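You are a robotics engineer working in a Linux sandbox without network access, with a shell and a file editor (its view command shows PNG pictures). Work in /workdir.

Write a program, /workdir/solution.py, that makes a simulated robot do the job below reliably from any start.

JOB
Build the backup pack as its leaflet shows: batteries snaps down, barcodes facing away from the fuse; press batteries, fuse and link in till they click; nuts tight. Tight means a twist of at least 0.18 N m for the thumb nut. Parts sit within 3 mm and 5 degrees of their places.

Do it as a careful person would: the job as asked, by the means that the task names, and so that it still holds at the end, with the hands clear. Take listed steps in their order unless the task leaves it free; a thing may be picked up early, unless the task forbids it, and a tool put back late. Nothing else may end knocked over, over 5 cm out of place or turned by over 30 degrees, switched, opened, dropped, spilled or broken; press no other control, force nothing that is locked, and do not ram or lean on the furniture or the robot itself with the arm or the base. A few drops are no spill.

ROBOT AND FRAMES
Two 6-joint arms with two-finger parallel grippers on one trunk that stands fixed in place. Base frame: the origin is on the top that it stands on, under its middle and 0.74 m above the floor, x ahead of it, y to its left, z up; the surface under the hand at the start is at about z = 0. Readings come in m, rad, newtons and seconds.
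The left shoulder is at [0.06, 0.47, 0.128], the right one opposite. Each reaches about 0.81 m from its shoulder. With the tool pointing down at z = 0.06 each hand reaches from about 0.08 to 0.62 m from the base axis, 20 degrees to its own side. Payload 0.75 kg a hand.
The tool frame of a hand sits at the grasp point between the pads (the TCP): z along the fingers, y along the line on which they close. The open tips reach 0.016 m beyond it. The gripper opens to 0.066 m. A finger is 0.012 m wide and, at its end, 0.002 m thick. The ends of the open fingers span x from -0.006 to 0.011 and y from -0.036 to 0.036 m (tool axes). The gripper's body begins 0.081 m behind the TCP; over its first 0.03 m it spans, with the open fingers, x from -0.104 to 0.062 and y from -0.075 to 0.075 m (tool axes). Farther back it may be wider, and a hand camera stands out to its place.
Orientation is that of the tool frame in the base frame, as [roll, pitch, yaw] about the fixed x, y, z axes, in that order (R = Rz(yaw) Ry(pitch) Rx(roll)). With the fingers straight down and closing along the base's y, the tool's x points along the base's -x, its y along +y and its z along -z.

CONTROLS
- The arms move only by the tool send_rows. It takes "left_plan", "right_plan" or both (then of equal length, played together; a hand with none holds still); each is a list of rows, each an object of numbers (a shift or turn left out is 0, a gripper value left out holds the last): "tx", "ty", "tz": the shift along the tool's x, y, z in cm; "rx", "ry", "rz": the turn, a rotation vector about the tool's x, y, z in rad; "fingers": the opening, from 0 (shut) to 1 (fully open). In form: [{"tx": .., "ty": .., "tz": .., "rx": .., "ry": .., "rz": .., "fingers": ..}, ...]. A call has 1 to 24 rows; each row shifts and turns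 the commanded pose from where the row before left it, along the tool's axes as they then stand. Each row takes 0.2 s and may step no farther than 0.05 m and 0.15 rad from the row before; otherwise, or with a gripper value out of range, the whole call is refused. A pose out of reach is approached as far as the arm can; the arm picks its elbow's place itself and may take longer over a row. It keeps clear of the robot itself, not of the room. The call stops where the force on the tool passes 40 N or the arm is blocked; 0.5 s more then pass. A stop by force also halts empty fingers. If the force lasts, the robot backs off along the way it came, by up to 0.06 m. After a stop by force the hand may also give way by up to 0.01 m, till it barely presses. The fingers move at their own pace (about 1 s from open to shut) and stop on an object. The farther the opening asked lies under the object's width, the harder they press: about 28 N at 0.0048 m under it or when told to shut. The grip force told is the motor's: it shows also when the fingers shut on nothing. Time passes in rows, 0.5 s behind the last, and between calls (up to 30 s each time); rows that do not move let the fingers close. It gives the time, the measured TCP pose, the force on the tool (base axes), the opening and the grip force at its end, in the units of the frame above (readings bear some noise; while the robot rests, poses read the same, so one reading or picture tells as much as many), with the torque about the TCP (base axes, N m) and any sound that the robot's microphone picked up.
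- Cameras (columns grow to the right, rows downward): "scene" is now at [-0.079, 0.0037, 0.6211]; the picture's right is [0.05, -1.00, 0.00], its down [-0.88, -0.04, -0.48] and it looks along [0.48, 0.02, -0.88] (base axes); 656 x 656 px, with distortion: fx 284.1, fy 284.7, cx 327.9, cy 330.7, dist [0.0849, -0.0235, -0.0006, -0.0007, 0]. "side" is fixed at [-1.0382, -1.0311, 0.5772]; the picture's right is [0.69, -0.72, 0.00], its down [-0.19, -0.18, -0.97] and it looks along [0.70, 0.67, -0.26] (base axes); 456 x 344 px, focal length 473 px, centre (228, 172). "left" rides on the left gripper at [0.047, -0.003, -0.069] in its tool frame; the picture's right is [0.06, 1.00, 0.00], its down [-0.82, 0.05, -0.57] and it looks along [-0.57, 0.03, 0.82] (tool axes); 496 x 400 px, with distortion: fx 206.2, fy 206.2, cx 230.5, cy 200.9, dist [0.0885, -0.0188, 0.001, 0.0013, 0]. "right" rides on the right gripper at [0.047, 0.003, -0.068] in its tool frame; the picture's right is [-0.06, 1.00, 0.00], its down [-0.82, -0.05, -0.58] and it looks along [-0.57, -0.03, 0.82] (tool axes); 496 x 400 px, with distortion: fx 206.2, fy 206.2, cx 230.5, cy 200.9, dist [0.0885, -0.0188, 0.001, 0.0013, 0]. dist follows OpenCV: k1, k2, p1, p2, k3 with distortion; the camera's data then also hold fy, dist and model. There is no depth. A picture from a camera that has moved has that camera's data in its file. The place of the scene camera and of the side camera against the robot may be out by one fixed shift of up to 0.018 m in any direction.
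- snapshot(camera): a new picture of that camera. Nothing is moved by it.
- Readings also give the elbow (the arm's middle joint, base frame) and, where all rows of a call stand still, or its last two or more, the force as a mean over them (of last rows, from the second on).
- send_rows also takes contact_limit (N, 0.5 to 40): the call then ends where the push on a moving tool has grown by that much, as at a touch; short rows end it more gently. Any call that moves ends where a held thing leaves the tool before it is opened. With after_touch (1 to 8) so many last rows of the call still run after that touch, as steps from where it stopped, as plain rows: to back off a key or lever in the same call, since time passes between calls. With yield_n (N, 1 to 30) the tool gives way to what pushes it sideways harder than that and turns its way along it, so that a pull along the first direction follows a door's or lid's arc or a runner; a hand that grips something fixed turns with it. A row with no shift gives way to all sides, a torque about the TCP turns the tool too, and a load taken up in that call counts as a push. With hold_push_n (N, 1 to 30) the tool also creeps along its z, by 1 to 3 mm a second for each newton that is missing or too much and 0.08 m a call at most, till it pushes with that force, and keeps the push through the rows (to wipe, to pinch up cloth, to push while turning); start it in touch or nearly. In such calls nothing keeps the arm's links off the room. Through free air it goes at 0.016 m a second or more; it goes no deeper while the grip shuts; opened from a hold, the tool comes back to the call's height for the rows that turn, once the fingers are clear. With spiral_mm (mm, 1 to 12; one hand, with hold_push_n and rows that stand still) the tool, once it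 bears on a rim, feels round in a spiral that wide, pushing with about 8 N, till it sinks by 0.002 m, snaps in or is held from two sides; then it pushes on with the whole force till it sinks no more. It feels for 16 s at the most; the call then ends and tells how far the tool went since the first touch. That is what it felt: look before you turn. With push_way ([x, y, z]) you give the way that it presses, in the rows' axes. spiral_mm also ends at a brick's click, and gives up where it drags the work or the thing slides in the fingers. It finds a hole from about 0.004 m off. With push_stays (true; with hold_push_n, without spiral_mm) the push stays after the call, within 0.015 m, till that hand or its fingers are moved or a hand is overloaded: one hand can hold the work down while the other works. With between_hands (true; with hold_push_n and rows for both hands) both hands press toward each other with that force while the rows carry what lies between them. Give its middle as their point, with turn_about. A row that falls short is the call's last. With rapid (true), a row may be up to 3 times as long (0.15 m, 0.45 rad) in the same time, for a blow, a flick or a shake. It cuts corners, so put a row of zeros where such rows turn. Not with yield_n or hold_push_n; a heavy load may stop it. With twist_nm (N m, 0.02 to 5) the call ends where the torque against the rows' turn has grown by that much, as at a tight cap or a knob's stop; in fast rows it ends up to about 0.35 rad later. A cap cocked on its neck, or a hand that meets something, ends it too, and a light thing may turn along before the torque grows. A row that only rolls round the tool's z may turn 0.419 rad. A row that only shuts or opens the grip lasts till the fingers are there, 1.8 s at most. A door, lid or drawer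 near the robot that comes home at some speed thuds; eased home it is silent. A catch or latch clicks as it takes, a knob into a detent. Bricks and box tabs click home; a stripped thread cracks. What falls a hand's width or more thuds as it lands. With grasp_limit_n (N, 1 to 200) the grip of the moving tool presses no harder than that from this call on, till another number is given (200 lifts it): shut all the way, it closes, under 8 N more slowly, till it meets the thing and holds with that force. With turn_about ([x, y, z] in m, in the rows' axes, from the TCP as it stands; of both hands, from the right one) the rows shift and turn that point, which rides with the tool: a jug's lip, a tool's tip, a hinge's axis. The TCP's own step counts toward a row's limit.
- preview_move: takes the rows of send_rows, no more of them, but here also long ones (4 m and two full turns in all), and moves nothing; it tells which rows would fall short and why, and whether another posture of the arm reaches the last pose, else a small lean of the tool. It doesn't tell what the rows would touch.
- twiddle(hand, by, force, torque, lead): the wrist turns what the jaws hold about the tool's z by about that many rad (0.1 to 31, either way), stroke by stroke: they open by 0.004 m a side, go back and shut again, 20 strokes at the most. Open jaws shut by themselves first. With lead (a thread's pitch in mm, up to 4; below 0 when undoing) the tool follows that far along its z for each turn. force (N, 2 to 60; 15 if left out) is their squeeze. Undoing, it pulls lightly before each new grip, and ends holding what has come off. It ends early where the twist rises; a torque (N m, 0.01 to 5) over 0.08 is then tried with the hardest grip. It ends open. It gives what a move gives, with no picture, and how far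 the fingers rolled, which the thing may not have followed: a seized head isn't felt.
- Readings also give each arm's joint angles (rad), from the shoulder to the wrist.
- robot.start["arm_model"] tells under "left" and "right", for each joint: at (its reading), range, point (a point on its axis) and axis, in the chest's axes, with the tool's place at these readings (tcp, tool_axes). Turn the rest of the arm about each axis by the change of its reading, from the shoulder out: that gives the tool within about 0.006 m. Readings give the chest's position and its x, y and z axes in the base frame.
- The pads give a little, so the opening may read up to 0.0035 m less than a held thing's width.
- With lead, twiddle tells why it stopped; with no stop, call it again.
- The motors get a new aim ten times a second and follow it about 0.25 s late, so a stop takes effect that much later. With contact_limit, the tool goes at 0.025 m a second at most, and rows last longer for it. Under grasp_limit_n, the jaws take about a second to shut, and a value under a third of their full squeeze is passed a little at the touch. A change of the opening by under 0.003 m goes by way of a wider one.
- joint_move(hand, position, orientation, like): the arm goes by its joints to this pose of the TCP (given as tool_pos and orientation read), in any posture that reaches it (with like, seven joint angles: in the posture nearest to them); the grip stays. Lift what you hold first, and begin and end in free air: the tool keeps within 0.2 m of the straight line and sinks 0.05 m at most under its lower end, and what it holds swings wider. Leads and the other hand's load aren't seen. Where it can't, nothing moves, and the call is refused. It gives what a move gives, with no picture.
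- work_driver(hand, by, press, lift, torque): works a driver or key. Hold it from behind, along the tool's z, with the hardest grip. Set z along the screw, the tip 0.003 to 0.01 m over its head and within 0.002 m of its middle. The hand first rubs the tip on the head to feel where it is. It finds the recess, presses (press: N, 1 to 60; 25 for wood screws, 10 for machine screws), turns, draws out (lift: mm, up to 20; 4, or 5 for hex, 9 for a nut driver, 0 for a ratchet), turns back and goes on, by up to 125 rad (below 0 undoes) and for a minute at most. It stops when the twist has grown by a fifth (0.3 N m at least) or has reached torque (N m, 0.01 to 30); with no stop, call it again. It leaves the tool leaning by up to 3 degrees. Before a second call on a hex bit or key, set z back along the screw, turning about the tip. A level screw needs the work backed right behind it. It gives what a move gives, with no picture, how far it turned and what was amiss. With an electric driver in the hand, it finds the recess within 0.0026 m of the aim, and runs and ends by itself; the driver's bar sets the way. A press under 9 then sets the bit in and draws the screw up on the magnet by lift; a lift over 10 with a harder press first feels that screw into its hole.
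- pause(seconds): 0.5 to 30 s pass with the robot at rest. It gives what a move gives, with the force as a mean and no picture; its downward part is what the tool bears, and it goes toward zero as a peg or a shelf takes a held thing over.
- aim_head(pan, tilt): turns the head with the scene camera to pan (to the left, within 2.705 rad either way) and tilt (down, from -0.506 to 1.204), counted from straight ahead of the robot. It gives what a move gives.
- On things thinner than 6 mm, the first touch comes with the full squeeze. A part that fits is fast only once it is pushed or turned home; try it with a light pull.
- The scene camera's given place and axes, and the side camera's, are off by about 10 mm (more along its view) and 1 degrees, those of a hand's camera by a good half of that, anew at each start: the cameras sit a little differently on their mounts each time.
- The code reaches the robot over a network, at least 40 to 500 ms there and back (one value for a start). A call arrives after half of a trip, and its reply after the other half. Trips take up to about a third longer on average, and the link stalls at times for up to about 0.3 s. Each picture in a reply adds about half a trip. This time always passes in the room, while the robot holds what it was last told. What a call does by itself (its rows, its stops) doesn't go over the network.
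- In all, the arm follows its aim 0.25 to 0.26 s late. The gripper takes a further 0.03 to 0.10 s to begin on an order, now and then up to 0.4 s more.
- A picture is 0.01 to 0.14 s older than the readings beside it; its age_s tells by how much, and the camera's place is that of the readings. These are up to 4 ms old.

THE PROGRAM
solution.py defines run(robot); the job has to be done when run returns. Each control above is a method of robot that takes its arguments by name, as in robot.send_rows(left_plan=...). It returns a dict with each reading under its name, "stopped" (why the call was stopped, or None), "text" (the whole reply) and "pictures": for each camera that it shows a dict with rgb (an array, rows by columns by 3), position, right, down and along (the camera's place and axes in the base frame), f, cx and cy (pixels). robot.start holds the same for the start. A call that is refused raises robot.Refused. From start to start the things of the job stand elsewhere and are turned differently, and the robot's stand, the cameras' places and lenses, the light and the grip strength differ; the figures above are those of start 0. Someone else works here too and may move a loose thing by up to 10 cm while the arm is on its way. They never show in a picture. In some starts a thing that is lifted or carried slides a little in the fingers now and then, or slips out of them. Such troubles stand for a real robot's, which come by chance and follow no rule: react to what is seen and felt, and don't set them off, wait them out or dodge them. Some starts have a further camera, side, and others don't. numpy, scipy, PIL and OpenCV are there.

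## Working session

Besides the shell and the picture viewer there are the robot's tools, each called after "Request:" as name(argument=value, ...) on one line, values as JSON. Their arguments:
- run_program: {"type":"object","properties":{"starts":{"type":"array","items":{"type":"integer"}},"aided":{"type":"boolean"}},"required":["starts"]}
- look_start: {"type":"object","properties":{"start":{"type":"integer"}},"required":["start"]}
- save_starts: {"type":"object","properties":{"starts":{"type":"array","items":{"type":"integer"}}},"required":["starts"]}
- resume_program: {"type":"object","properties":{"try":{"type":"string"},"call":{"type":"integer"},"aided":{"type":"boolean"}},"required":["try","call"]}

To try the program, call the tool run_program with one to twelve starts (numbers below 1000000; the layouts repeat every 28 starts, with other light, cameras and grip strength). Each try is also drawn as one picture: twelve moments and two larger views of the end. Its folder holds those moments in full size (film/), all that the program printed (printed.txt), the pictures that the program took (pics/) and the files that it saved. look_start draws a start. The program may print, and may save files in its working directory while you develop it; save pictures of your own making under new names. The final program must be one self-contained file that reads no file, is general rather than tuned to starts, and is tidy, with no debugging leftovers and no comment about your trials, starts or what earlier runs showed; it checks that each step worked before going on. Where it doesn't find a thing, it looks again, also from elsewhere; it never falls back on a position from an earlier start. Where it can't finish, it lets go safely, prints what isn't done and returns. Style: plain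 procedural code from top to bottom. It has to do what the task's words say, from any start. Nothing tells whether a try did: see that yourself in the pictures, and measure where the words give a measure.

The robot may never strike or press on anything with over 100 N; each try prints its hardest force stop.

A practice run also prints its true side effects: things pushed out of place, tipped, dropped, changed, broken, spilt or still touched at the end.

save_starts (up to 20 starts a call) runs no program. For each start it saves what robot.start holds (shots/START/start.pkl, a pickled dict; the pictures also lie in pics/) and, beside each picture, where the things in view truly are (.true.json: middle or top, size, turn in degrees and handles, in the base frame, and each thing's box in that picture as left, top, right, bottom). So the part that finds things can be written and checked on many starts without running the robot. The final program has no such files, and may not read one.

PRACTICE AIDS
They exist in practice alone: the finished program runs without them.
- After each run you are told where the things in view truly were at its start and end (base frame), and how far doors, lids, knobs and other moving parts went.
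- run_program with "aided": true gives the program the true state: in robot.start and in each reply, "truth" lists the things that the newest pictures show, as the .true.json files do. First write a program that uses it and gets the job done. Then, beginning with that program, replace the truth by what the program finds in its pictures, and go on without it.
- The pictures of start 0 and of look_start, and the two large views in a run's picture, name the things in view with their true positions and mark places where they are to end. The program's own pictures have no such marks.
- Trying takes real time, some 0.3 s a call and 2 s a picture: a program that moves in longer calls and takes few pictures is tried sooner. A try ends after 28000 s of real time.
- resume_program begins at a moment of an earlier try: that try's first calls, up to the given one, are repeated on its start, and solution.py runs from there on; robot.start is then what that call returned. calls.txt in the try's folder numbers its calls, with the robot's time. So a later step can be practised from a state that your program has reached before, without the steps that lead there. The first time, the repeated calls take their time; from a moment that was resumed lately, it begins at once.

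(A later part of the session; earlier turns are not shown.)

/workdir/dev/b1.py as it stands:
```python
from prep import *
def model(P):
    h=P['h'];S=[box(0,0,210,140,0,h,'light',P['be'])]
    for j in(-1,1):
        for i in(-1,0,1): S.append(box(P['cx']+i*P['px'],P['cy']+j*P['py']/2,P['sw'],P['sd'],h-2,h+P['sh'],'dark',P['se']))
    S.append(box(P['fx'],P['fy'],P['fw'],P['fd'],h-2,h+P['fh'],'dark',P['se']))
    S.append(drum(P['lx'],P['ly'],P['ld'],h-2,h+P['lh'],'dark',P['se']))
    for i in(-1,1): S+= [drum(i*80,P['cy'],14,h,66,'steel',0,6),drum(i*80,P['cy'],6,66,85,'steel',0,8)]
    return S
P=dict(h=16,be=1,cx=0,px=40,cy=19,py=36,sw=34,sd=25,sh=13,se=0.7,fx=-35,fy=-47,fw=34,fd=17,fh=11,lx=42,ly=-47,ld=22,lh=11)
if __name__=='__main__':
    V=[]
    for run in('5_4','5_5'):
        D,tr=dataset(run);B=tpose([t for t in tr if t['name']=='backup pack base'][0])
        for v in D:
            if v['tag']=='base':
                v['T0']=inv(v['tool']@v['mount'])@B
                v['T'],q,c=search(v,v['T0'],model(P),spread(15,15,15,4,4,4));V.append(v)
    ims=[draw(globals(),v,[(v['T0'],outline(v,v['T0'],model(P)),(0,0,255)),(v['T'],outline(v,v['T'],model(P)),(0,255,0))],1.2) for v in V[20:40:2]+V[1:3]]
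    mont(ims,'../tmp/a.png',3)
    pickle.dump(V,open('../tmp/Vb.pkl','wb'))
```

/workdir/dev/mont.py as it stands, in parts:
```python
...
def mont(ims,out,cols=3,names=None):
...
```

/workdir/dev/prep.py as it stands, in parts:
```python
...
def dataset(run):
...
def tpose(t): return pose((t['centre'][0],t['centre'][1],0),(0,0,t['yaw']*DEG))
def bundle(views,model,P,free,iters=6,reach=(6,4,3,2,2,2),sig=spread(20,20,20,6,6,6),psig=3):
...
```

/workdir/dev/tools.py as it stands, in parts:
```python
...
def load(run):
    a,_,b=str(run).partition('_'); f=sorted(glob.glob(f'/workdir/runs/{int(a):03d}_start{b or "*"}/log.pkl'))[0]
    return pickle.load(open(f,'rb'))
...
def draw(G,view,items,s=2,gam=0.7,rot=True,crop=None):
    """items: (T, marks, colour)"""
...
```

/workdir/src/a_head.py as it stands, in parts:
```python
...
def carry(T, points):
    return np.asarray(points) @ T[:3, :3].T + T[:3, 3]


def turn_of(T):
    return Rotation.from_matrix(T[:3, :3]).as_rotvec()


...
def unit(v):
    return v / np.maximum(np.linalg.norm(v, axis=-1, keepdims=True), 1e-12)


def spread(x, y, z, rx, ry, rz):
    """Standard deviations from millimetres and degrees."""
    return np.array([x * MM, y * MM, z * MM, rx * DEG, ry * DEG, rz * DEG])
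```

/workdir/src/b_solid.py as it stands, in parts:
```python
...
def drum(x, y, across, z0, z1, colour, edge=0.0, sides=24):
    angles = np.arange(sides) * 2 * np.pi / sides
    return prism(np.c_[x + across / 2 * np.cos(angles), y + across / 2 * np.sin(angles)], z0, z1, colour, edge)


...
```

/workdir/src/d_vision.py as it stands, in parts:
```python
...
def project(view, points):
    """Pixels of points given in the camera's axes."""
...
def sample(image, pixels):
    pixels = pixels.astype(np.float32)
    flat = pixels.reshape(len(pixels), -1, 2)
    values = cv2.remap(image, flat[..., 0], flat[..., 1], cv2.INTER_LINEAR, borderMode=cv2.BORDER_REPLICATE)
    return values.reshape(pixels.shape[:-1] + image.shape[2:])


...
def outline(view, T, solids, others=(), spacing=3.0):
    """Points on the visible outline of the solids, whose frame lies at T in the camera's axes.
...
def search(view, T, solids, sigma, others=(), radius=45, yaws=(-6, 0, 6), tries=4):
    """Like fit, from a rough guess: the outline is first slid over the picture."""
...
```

View /workdir/tmp/a.png

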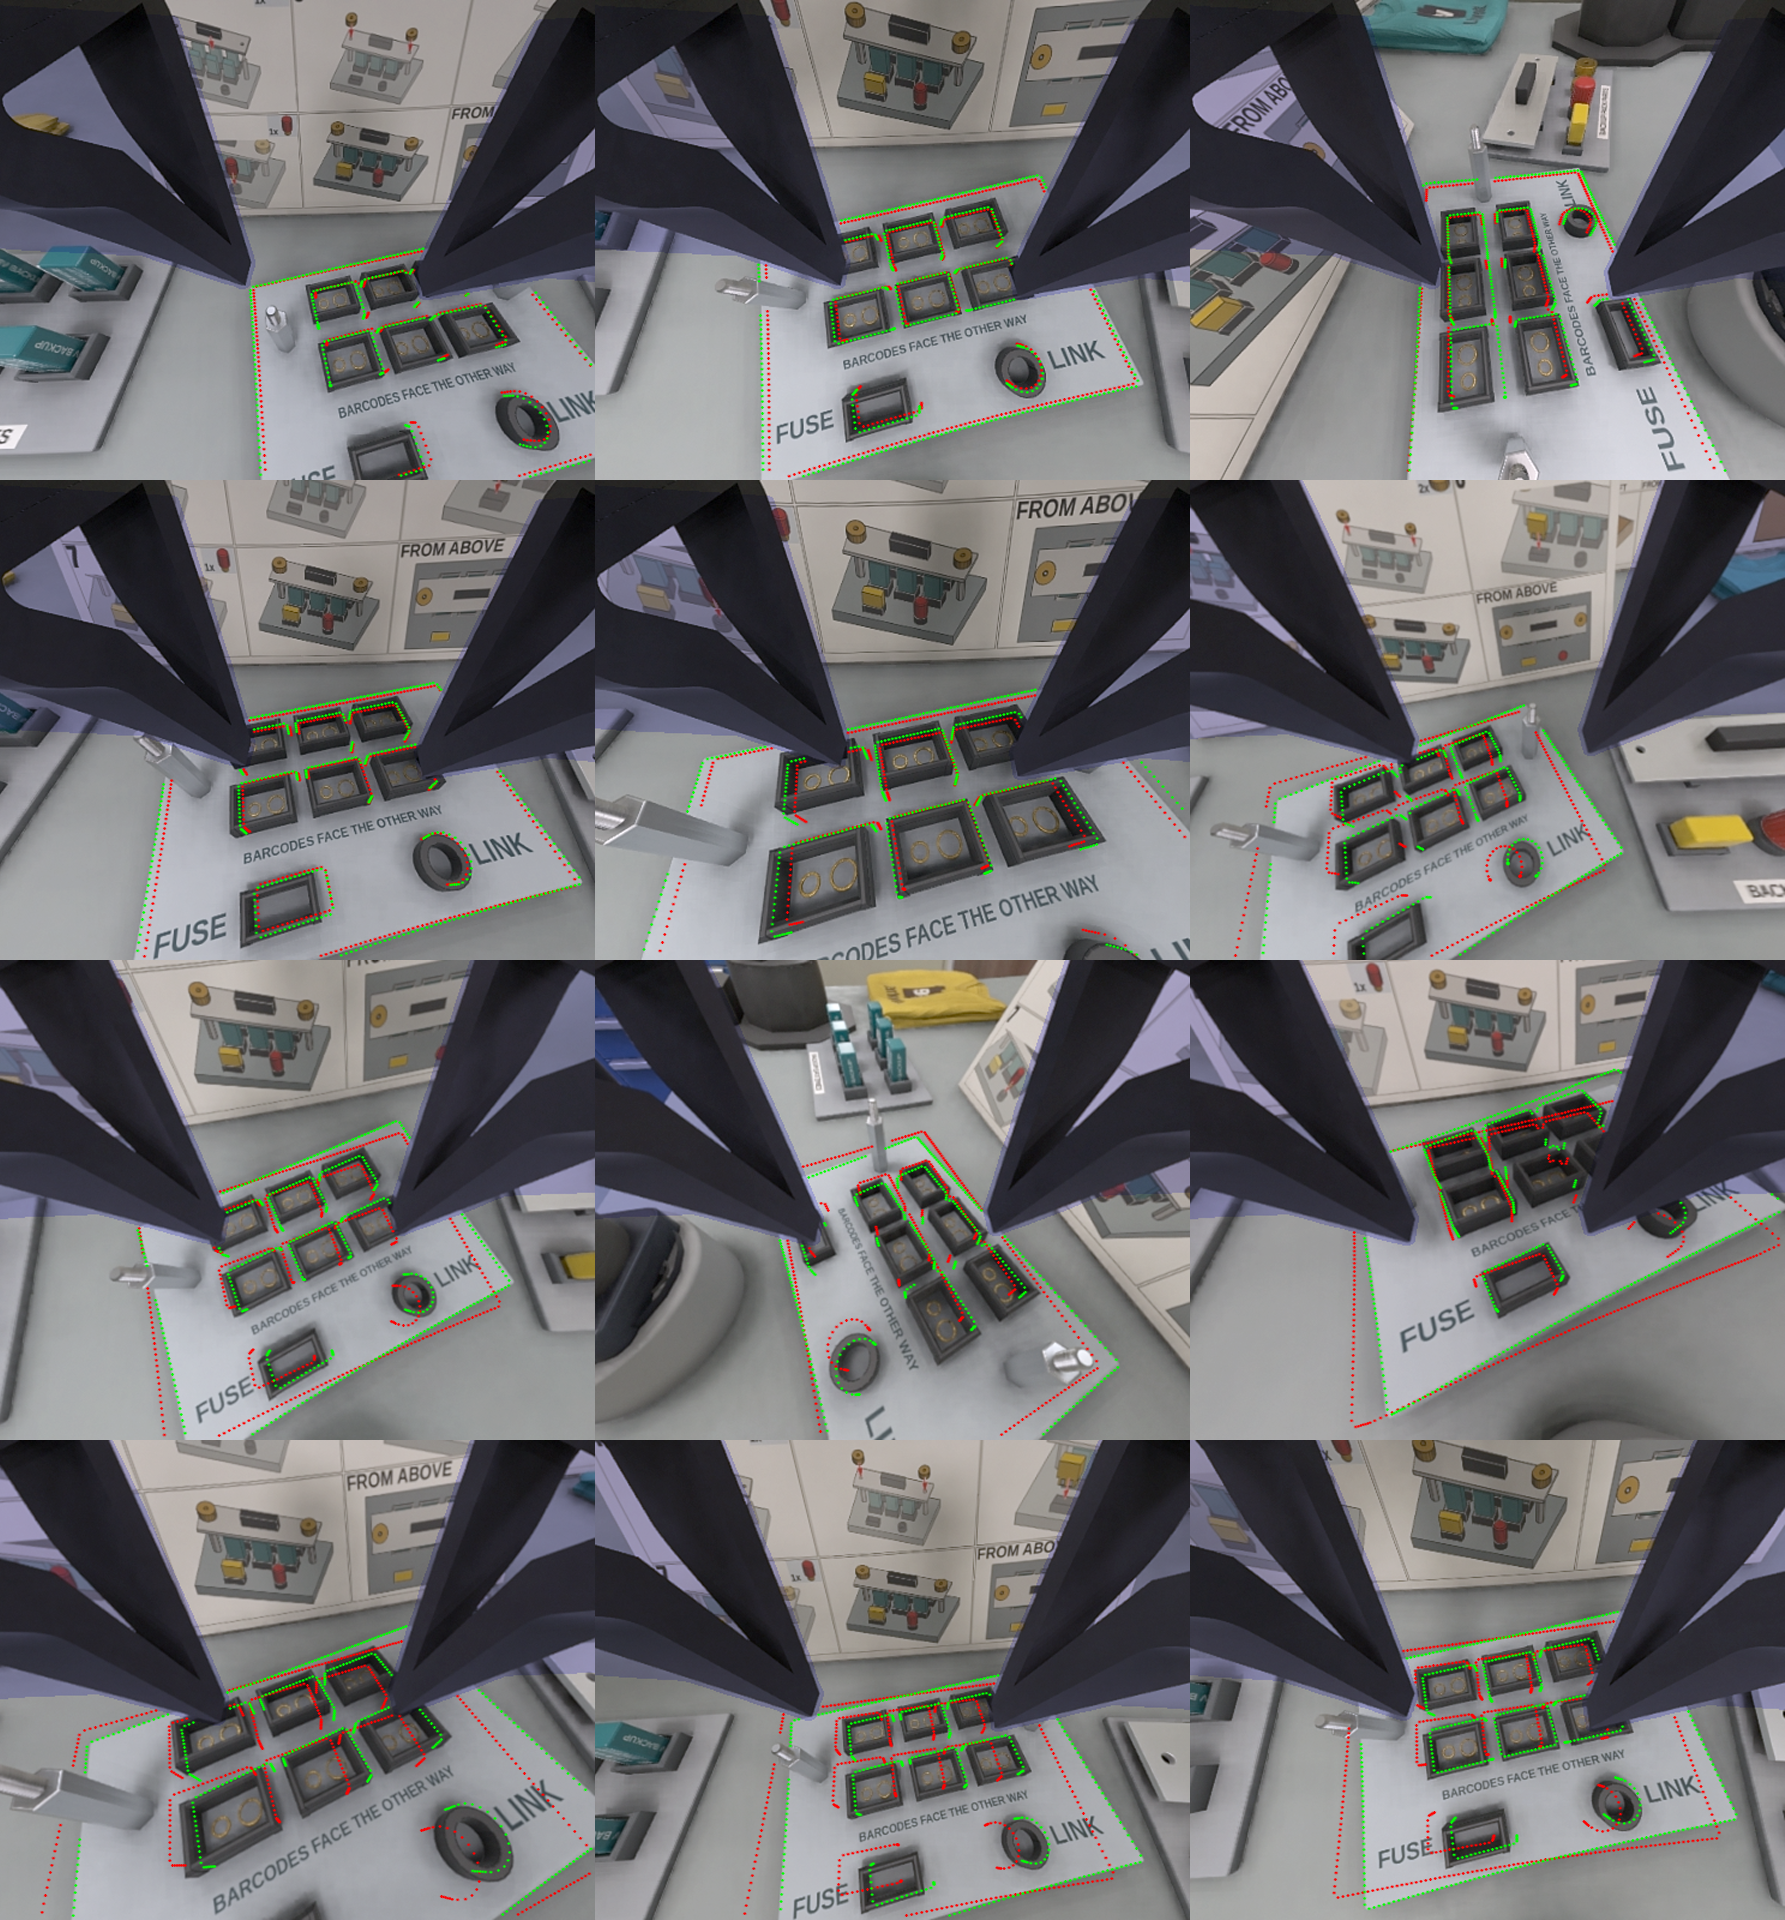

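```bash
cd /workdir/dev; sed -i 's/h-2,h+/h,h+/g' b1.py; cat > b2.py <<'EOF'
from b1 import *
V=pickle.load(open('../tmp/Vb.pkl','rb'))
P.update(px=42,sw=36,fx=-40,lx=40,ld=24,sd=26,py=38,sh=14)
free=[k for k in P if k not in('h',)]
P=bundle(V,model,P,free,reach=(10,8,8,6,6,4,4,3,3,2,2))
P=bundle(V,model,P,free,reach=(3,2,2,2))
for k in range(4):
    bundle(V[k*10:k*10+10],model,dict(P),['sw','sd','sh','px','py','ld'],reach=(2,2))
for v in V:
    e=inv(v['T0'])@v['T']; B=inv(v['T']@inv(np.eye(4)))@inv(v['mount']); B0=inv(v['T0'])@inv(v['mount'])
    print(v['run'],v['h'][0],np.round(B0[:3,3]*1000),'true-read',np.round((B[:3,3]-B0[:3,3])*1000,1),np.round(turn_of(B@inv(B0))/DEG,2))
ims=[draw(globals(),v,[(v['T'],outline(v,v['T'],model(P)),(0,255,0))],2.5,crop=(80,0,400,220)) for v in (V[22],V[28],V[33],V[7])]
mont(ims,'../tmp/a.png',2)
pickle.dump((V,P),open('../tmp/Vb2.pkl','wb'))
EOF
time python3 b2.py
```

```text
be=2.50±0.24 cx=0.08±0.05 px=44.07±0.05 cy=20.09±0.06 py=42.00±0.05 sw=35.13±0.06 sd=25.62±0.06 sh=11.70±0.13 se=0.06±0.11 fx=-40.00±0.07 fy=-48.94±0.05 fw=34.69±0.10 fd=18.22±0.07 fh=9.76±0.22 lx=40.12±0.09 ly=-48.98±0.05 ld=23.13±0.07 lh=11.66±0.23 | q [0.35 0.96]
be=2.51±0.24 cx=0.08±0.05 px=44.07±0.05 cy=20.09±0.06 py=42.00±0.05 sw=35.13±0.06 sd=25.62±0.06 sh=11.70±0.13 se=0.05±0.11 fx=-40.00±0.07 fy=-48.94±0.05 fw=34.69±0.10 fd=18.22±0.07 fh=9.75±0.22 lx=40.12±0.09 ly=-48.98±0.05 ld=23.13±0.07 lh=11.66±0.23 | q [0.35 0.96]
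sw=35.14±0.07 sd=25.63±0.06 sh=11.74±0.13 px=44.07±0.05 py=41.99±0.06 ld=23.10±0.10 | q [0.98 0.99]
sw=35.11±0.08 sd=25.63±0.08 sh=11.63±0.16 px=44.06±0.05 py=41.98±0.07 ld=23.16±0.10 | q [0.35 0.91]
sw=35.17±0.07 sd=25.65±0.06 sh=11.74±0.13 px=44.08±0.05 py=42.02±0.06 ld=23.12±0.10 | q [0.98 1.  ]
sw=35.07±0.07 sd=25.54±0.08 sh=11.64±0.14 px=44.08±0.05 py=42.01±0.07 ld=23.13±0.10 | q [0.61 0.94]
5_4 l [-54.  11. 133.] true-read [-8.3  6.5 -4. ] [-1.91  2.17 -3.98]
5_4 l [ -4.   1. 142.] true-read [-8.2  7.  -3.4] [-1.81  2.15 -4.07]
5_4 l [ -2.   9. 104.] true-read [-7.1  5.7 -1.5] [-2.39  0.47 -4.4 ]
5_4 l [-37.  19.  97.] true-read [-8.8  6.5 -3.7] [-1.9   2.12 -3.88]
5_4 l [-25.   5. 104.] true-read [-8.6  7.1 -4. ] [-1.92  2.23 -3.9 ]
5_4 l [ -7.  -9. 103.] true-read [-8.3  7.3 -3.8] [-1.75  2.18 -3.86]
5_4 l [ -6.  -9. 102.] true-read [-8.2  7.2 -3.8] [-1.84  2.19 -4.07]
5_4 l [-5. -9. 72.] true-read [-8.3  7.6 -4.2] [-1.82  2.21 -3.82]
5_4 l [ 1. 28. 68.] true-read [-8.3  6.6 -4. ] [-1.87  2.09 -3.86]
5_4 l [-1. 20. 91.] true-read [-8.2  6.7 -3.8] [-1.98  2.12 -3.88]
5_4 r [ 53. -11. 141.] true-read [ 4.2 -1.2 -3.3] [-1.98  0.26 -3.51]
5_4 r [  3.  -1. 151.] true-read [ 4.4 -0.9 -3.1] [-1.93  0.25 -3.22]
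5_4 r [  4.  10. 113.] true-read [ 3.2 -0.8 -1.3] [-2.23 -0.17 -2.92]
5_4 r [ 41.   4. 106.] true-read [ 4.7 -0.8 -3.4] [-2.    0.18 -3.5 ]
5_4 r [ 23.  -4. 111.] true-read [ 4.9 -0.5 -3.6] [-2.19  0.14 -3.49]
5_4 r [  1.  -9. 111.] true-read [ 4.2 -0.6 -3.2] [-2.03  0.15 -3.49]
5_4 r [-34. -34.  71.] true-read [-40.   -3.8 -31.8] [  6.53 -10.71  -5.08]
5_4 r [ 18. -46.  66.] true-read [ 4.9 -0.6 -3.8] [-1.85  0.03 -3.81]
5_4 r [ 7. 18. 81.] true-read [ 3.8 -0.6 -3.7] [-2.    0.14 -3.63]
5_4 r [  6.  18. 117.] true-read [ 4.4 -1.2 -2.8] [-1.9   0.28 -3.42]
5_5 l [-54.  18. 134.] true-read [ 1.8 -1.  -5.3] [ 0.82 -0.01 -0.18]
5_5 l [ -6.   3. 142.] true-read [ 2.8 -0.9 -4.9] [ 0.82 -0.11 -0.15]
5_5 l [  1.  10. 107.] true-read [ 1.  -1.6 -6.3] [ 0.77  0.08 -0.17]
5_5 l [-36.  23.  99.] true-read [ 0.9 -0.8 -5.4] [ 0.91  0.01 -0.29]
5_5 l [-24.   9. 104.] true-read [ 1.  -0.7 -5.4] [ 0.94 -0.05 -0.3 ]
5_5 l [ -8.  -7. 103.] true-read [ 1.7 -1.3 -5.5] [ 0.9  -0.15 -0.15]
5_5 l [ -7.  -7. 104.] true-read [ 1.5 -1.  -5.5] [ 0.75 -0.14 -0.33]
5_5 l [-4. -8. 74.] true-read [ 1.2 -0.6 -5.9] [ 0.64 -0.1  -0.28]
5_5 l [ 3. 28. 69.] true-read [ 1.5 -0.8 -5.6] [ 0.71 -0.08 -0.37]
5_5 l [-0. 23. 91.] true-read [ 1.4 -1.  -5.1] [ 0.81 -0.11 -0.2 ]
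5_5 r [ 52. -16. 141.] true-read [-6.4 -2.1 -4.1] [ 1.25  1.76 -4.45]
5_5 r [  4.  -1. 150.] true-read [-6.5 -2.3 -3.8] [ 1.23  1.92 -4.48]
5_5 r [  4.  10. 114.] true-read [-5.6 -2.6 -4.9] [ 1.    0.3  -4.85]
5_5 r [ 41.  -0. 106.] true-read [-5.5 -2.1 -4. ] [ 1.29  1.95 -4.35]
5_5 r [ 23.  -6. 111.] true-read [-5.4 -2.4 -4. ] [ 0.96  1.86 -4.29]
5_5 r [  1.  -9. 111.] true-read [-6.4 -2.6 -3.8] [ 1.28  1.89 -4.63]
5_5 r [-36. -30.  71.] true-read [-7.  -2.9 -3.8] [ 0.96  1.87 -4.44]
5_5 r [ 15. -47.  66.] true-read [-5.8 -7.5 -4.6] [ 2.13  1.74 -4.33]
5_5 r [ 8. 17. 81.] true-read [-6.2 -2.2 -4.1] [ 1.24  1.86 -4.39]
5_5 r [  8.  18. 119.] true-read [-5.8 -2.3 -3.6] [ 1.41  1.76 -4.41]
real	0m16.444s
user	0m15.766s
sys	0m0.864s
```

View /workdir/tmp/a.png

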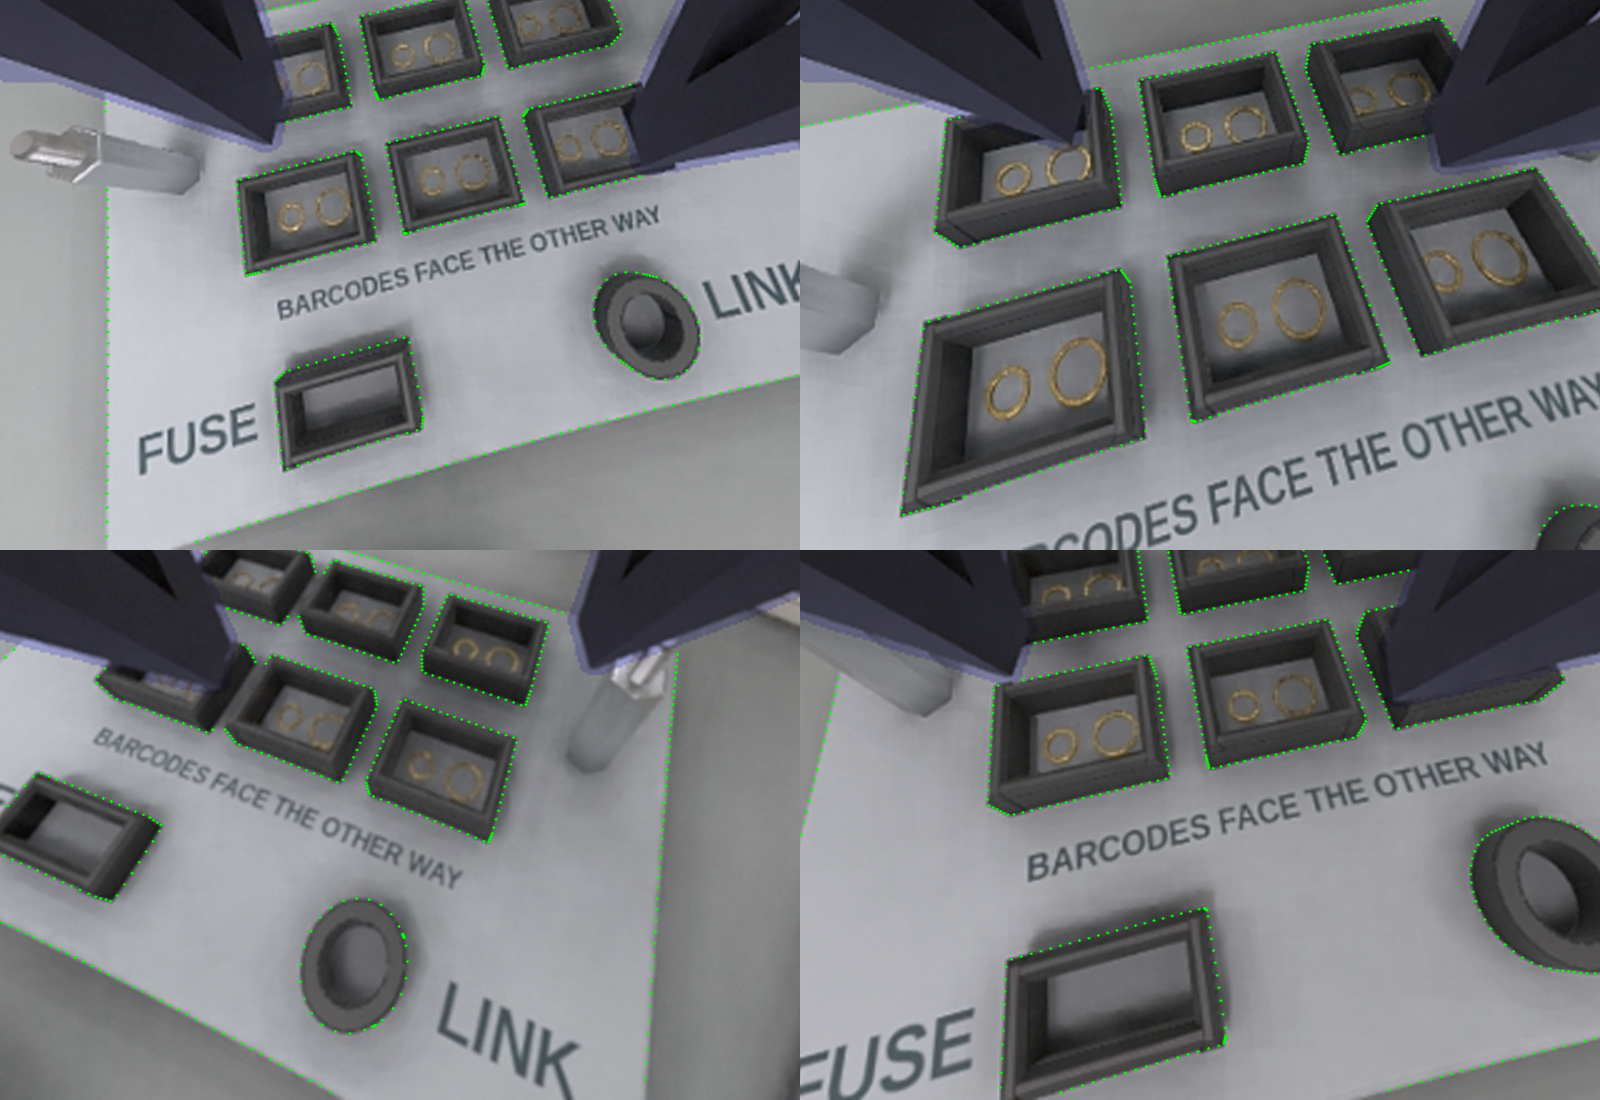

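```bash
cd /workdir/dev; cat > b3.py <<'EOF'
from prep import *
def mbat(P):
    S=[box(0,0,200,140,0,8,'board')]
    for y in(35,-20):
        for x in(-60,0,60):
            S+=[box(x,y,P['hw'],P['hd'],8,P['hh'],'dark',0.1),box(x,y,P['bw'],P['bd'],8,P['bh'],'teal',P['be'])]
    return S
Pb=dict(hw=35,hd=26,hh=22,bw=26.5,bd=17,bh=56.5,be=2)
def mcl(P):
    S=[box(0,0,200,140,0,8,'board')]
    S+=[box(0,33,P['pw'],P['pd'],16,P['pt'],'light',P['pe']),box(0,P['hy'],P['hw'],P['hd'],P['pt'],39,'dark',P['he'])]
    S+=[box(-70,-32,P['sw'],P['sd'],8,P['sh'],'dark',0.1),box(-70,-32,P['fw'],P['fd'],P['sh'],P['fh'],'yellow',P['fe'])]
    S+=[drum(-18,-32,P['kd'],8,P['kh'],'dark',0.1),drum(-18,-32,P['ld'],P['kh'],P['lh'],'red',P['le'])]
    S+=[drum(x,-32,P['nd'],8,P['nh'],'yellow',P['ne']) for x in(P['n1'],P['n2'])]
    return S
Pc=dict(pw=192,pd=54,pt=20,pe=0.5,hy=33,hw=56,hd=14,he=2,sw=35,sd=19,sh=18,fw=32,fd=14,fh=42,fe=1.5,kd=23,kh=20,ld=22,lh=45,le=2,nd=27,nh=23,ne=1,n1=30,n2=77)
if __name__=='__main__':
  ims=[]
  for tag,name,model,P in(('bat','battery board',mbat,Pb),('clamp','clamp board',mcl,Pc)):
    V=[]
    for run in('5_4','5_5'):
        D,tr=dataset(run)
        t=[t for t in tr if t['name']==name] or [dict(centre=[0.152,-0.249],yaw=-95)]
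        B=tpose(t[0])
        for v in D:
            if v['tag']==tag:
                v['T0']=inv(v['tool']@v['mount'])@B
                v['T'],q,c=search(v,v['T0'],model(P),spread(15,15,15,4,4,4));V.append(v)
    P=bundle(V,model,P,[k for k in P if k not in('bh',)],reach=(5,4,4,3,3,2,2))
    for v in V:
        B=inv(v['T'])@inv(v['mount']); B0=inv(v['T0'])@inv(v['mount'])
        if v['run']=='5_4':print(v['run'],v['h'][0],np.round(B0[:3,3]*1000),'true-read',np.round((B[:3,3]-B0[:3,3])*1000,1),np.round(turn_of(B@inv(B0))/DEG,2))
    ims+=[draw(globals(),v,[(v['T'],outline(v,v['T'],model(P)),(0,255,0))],2.2,crop=(60,0,420,240)) for v in ((V[14],V[16],V[20]) if tag=='bat' else (V[2],V[3],V[6]))]
    pickle.dump((V,P),open(f'../tmp/V{tag}.pkl','wb'))
  mont(ims,'../tmp/a.png',2)
EOF
time python3 b3.py
```

```text
hw=36.34±0.05 hd=27.04±0.06 hh=20.08±0.17 bw=25.93±0.08 bd=16.90±0.08 be=1.90±0.15 | q [0.81 0.88]
5_4 l [ -1.  41. 130.] true-read [-7.6  1.3 -0.3] [-3.14  0.66 -3.46]
5_4 l [ -3.  -9. 121.] true-read [-8.5  1.8 -0.1] [-2.8   1.29 -3.42]
5_4 l [ -5. -38.  92.] true-read [-8.9  2.4 -0.2] [-2.19  1.58 -3.26]
5_4 l [44. -3. 99.] true-read [-8.9  2.9  0.3] [-2.64  1.37 -3.23]
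5_4 l [-11.   1.  91.] true-read [-7.9  1.6 -0.1] [-2.6   1.11 -3.22]
5_4 l [ -8. -10. 106.] true-read [-8.   1.6  0. ] [-2.78  1.24 -3.38]
5_4 l [-12.  -0. 101.] true-read [-8.2  2.2 -0.1] [-2.91  1.2  -3.4 ]
5_4 l [-7.  8. 98.] true-read [-7.9  1.7  0.1] [-2.74  1.24 -3.43]
5_4 l [-5. 28. 98.] true-read [-7.3  1.5 -0.1] [-2.82  1.15 -3.45]
5_4 l [-59. -12.  87.] true-read [-7.4  0.5 -0.7] [-2.61  1.12 -3.44]
5_4 l [-10.  -3.  96.] true-read [-8.1  1.8 -0.1] [-2.96  1.22 -3.31]
5_4 l [ 31.  -4. 126.] true-read [-8.6  2.5  0.3] [-2.66  1.23 -3.45]
pw=192.91±0.25 pd=54.53±0.17 pt=21.82±0.38 pe=4.63±0.42 hy=32.34±0.07 hw=59.37±0.24 hd=14.12±0.29 he=2.47±0.51 sw=36.42±0.20 sd=19.76±0.15 sh=16.00±0.40 fw=31.67±0.21 fd=13.71±0.13 fh=41.47±0.32 fe=2.10±0.36 kd=24.14±0.19 kh=18.65±1.29 ld=21.92±0.10 lh=43.62±1.21 le=2.12±1.58 nd=27.10±0.12 nh=26.17±0.64 ne=5.93±0.53 n1=29.87±0.10 n2=76.62±0.18 | q [0.89 0.95]
5_4 r [  4.  18. 145.] true-read [ 2.7 -1.5 -0. ] [-2.13 -0.11 -4.14]
5_4 r [  0. -10. 115.] true-read [ 3.5 -0.7 -0.3] [-2.23 -0.2  -4.29]
5_4 r [-2. 28. 85.] true-read [ 2.6 -0.9 -0.3] [-2.13 -0.08 -4.49]
5_4 r [-54. -33.  81.] true-read [3.2 0.  0.8] [-1.76 -0.69 -4.4 ]
5_4 r [ 39. -29.  72.] true-read [ 3.8 -1.5 -0.1] [-1.64 -0.01 -4.52]
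5_4 r [  5. -13.  89.] true-read [ 3.2 -0.9  0.2] [-2.15 -0.38 -4.47]
5_4 r [-16.  -5.  90.] true-read [ 3.5 -0.4 -0.1] [-2.16 -0.28 -4.33]
5_4 r [-15.  -4.  97.] true-read [ 3.  -0.1  0.4] [-2.31 -0.25 -4.39]
5_4 r [ -1.  -2. 102.] true-read [ 3.2 -1.5 -0.1] [-1.48 -0.07 -4.58]
5_4 r [  3.  16. 110.] true-read [ 0.5 -1.6  2. ] [-1.94 -0.46 -3.97]
real	0m20.041s
user	0m19.358s
sys	0m0.917s
```

View /workdir/tmp/a.png

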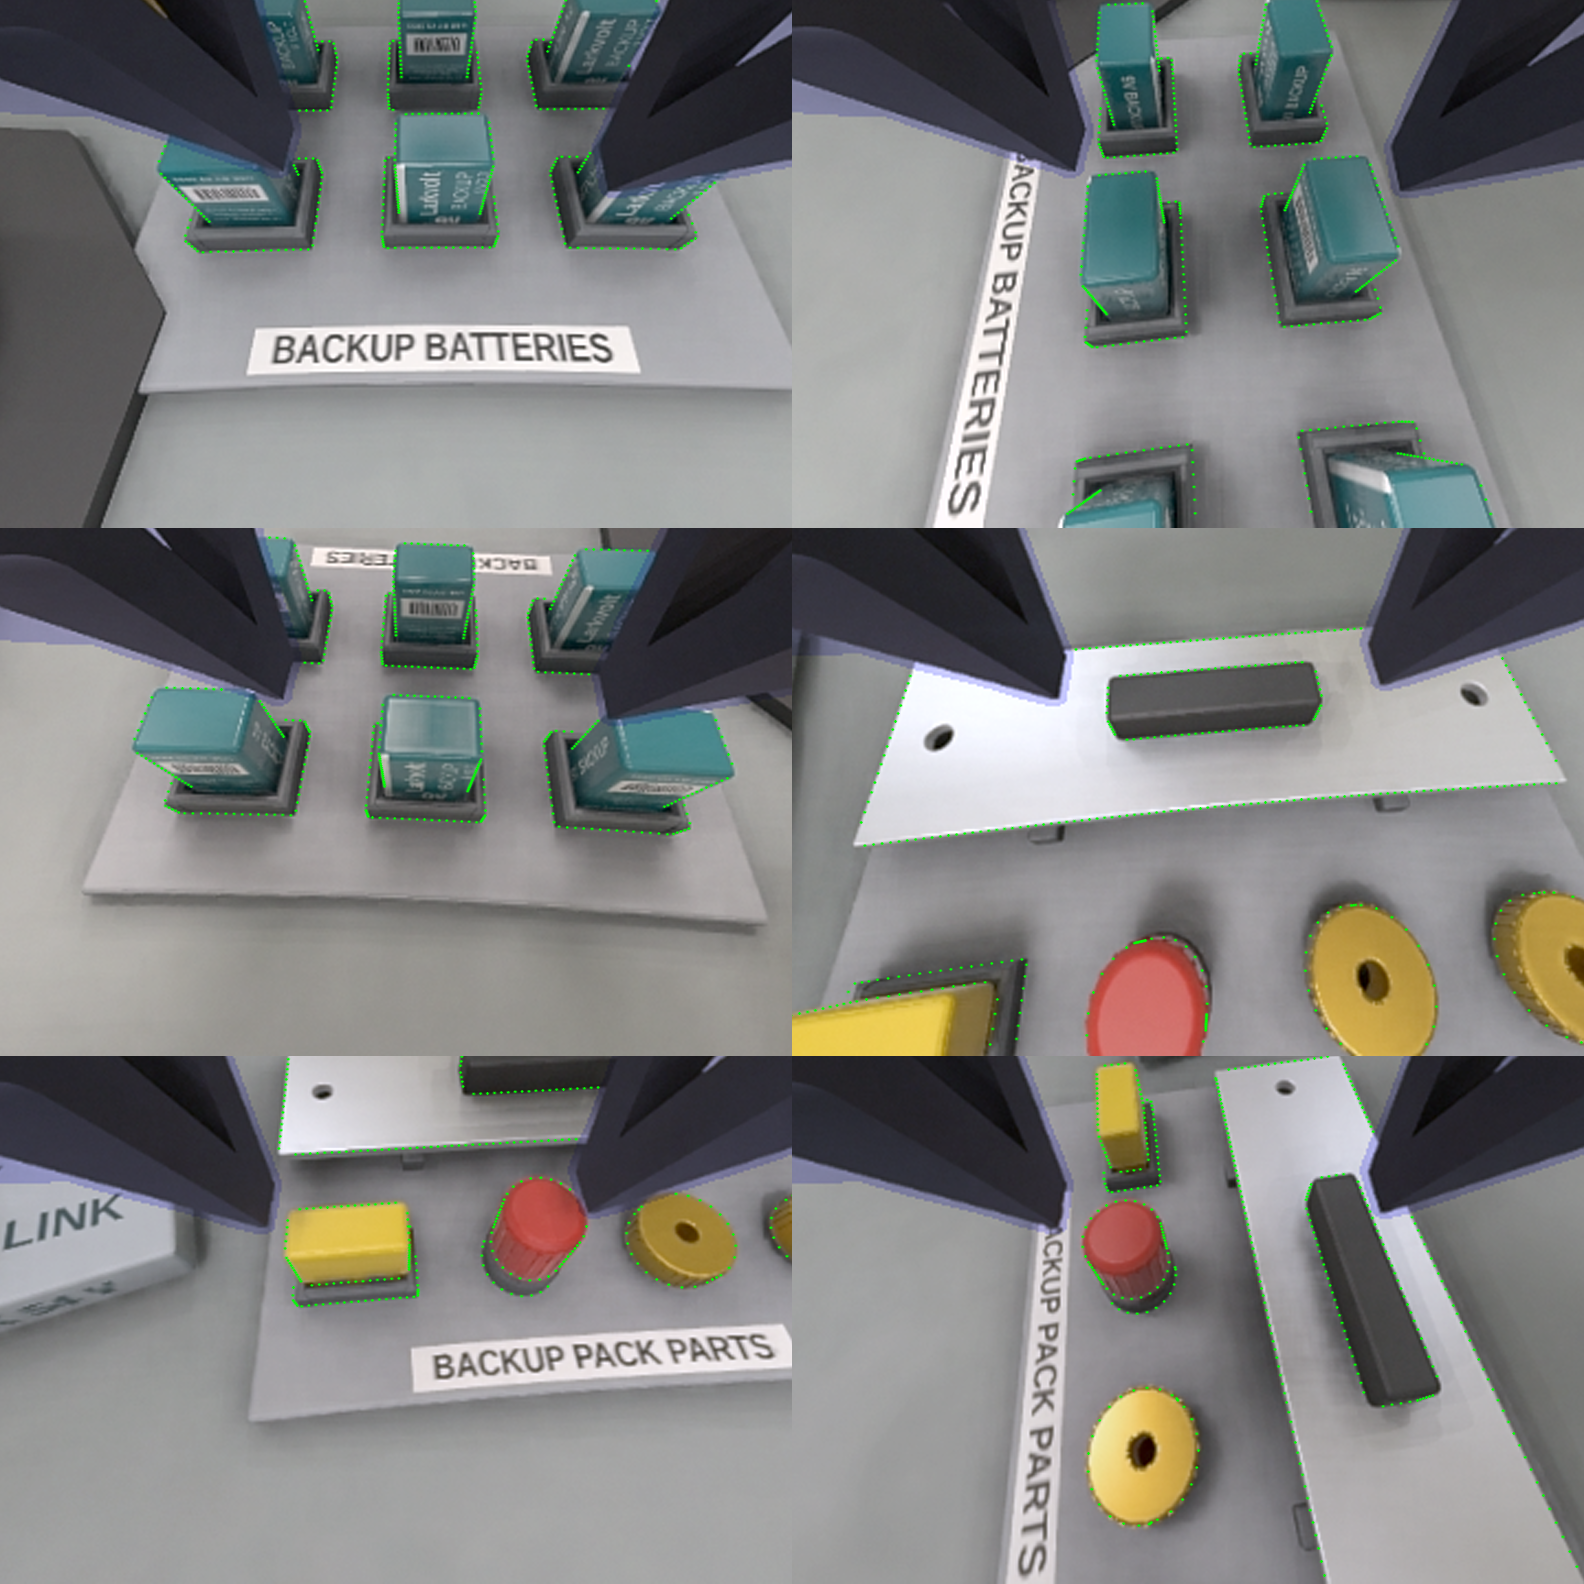

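```bash
cd /workdir/dev; cat > b4.py <<'EOF'
from prep import *
def ortho(v,T,O,U,W,size,res=0.1):
    a=np.arange(-size[0]/2,size[0]/2,res);b=np.arange(size[1]/2,-size[1]/2,-res)
    P=(np.array(O)+a[None,:,None]*np.array(U)+b[:,None,None]*np.array(W))*MM
    im=sample(v['rgb'],project(v,carry(T,P)))
    im=(np.clip(im[:,:,::-1]*0.5,0,1)**0.7*255).astype(np.uint8).copy()
    for k in range(-100,100,5):
        x=int((k+size[0]/2)/res);y=int((size[1]/2-k)/res)
        cv2.line(im,(x,0),(x,12 if k else 1000),(0,255,0),1);cv2.line(im,(0,y),(12 if k else 1000,y),(0,255,0),1)
    return im
if __name__=='__main__':
    V,P=pickle.load(open('../tmp/Vb2.pkl','rb'))
    ims=[]
    for k,x in((27,-82),(28,-82),(22,-82),(7,-82),(18,82),(8,82),(24,82),(14,-82)):
        v=V[k];e=inv(v['T'])[:3,3]*1000;d=unit(np.array([x,20,0])-e*[1,1,0]);U=[d[1],-d[0],0];print(k,e.round())
        ims.append(ortho(v,v['T'],[x,20,70],U,[0,0,1],(20,45)))
    V,P=pickle.load(open('../tmp/Vclamp.pkl','rb'))
    for k,x in((2,-82),(2,82),(6,82),(3,-82),(1,-82),(1,82),(8,-82),(8,82)):
        ims.append(ortho(V[k],V[k]['T'],[x,33,19.5],[1,0,0],[0,1,0],(20,20)))
    mont(ims,'../tmp/a.png',8)
EOF
python3 b4.py
```

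```text
27 [-19. -53. 139.]
28 [-10. -17. 134.]
22 [ -7. -15. 182.]
7 [-16. -46. 137.]
18 [ -8. -27. 148.]
8 [-10. -10. 133.]
24 [-66.  19. 171.]
14 [ 72. -25. 178.]
```

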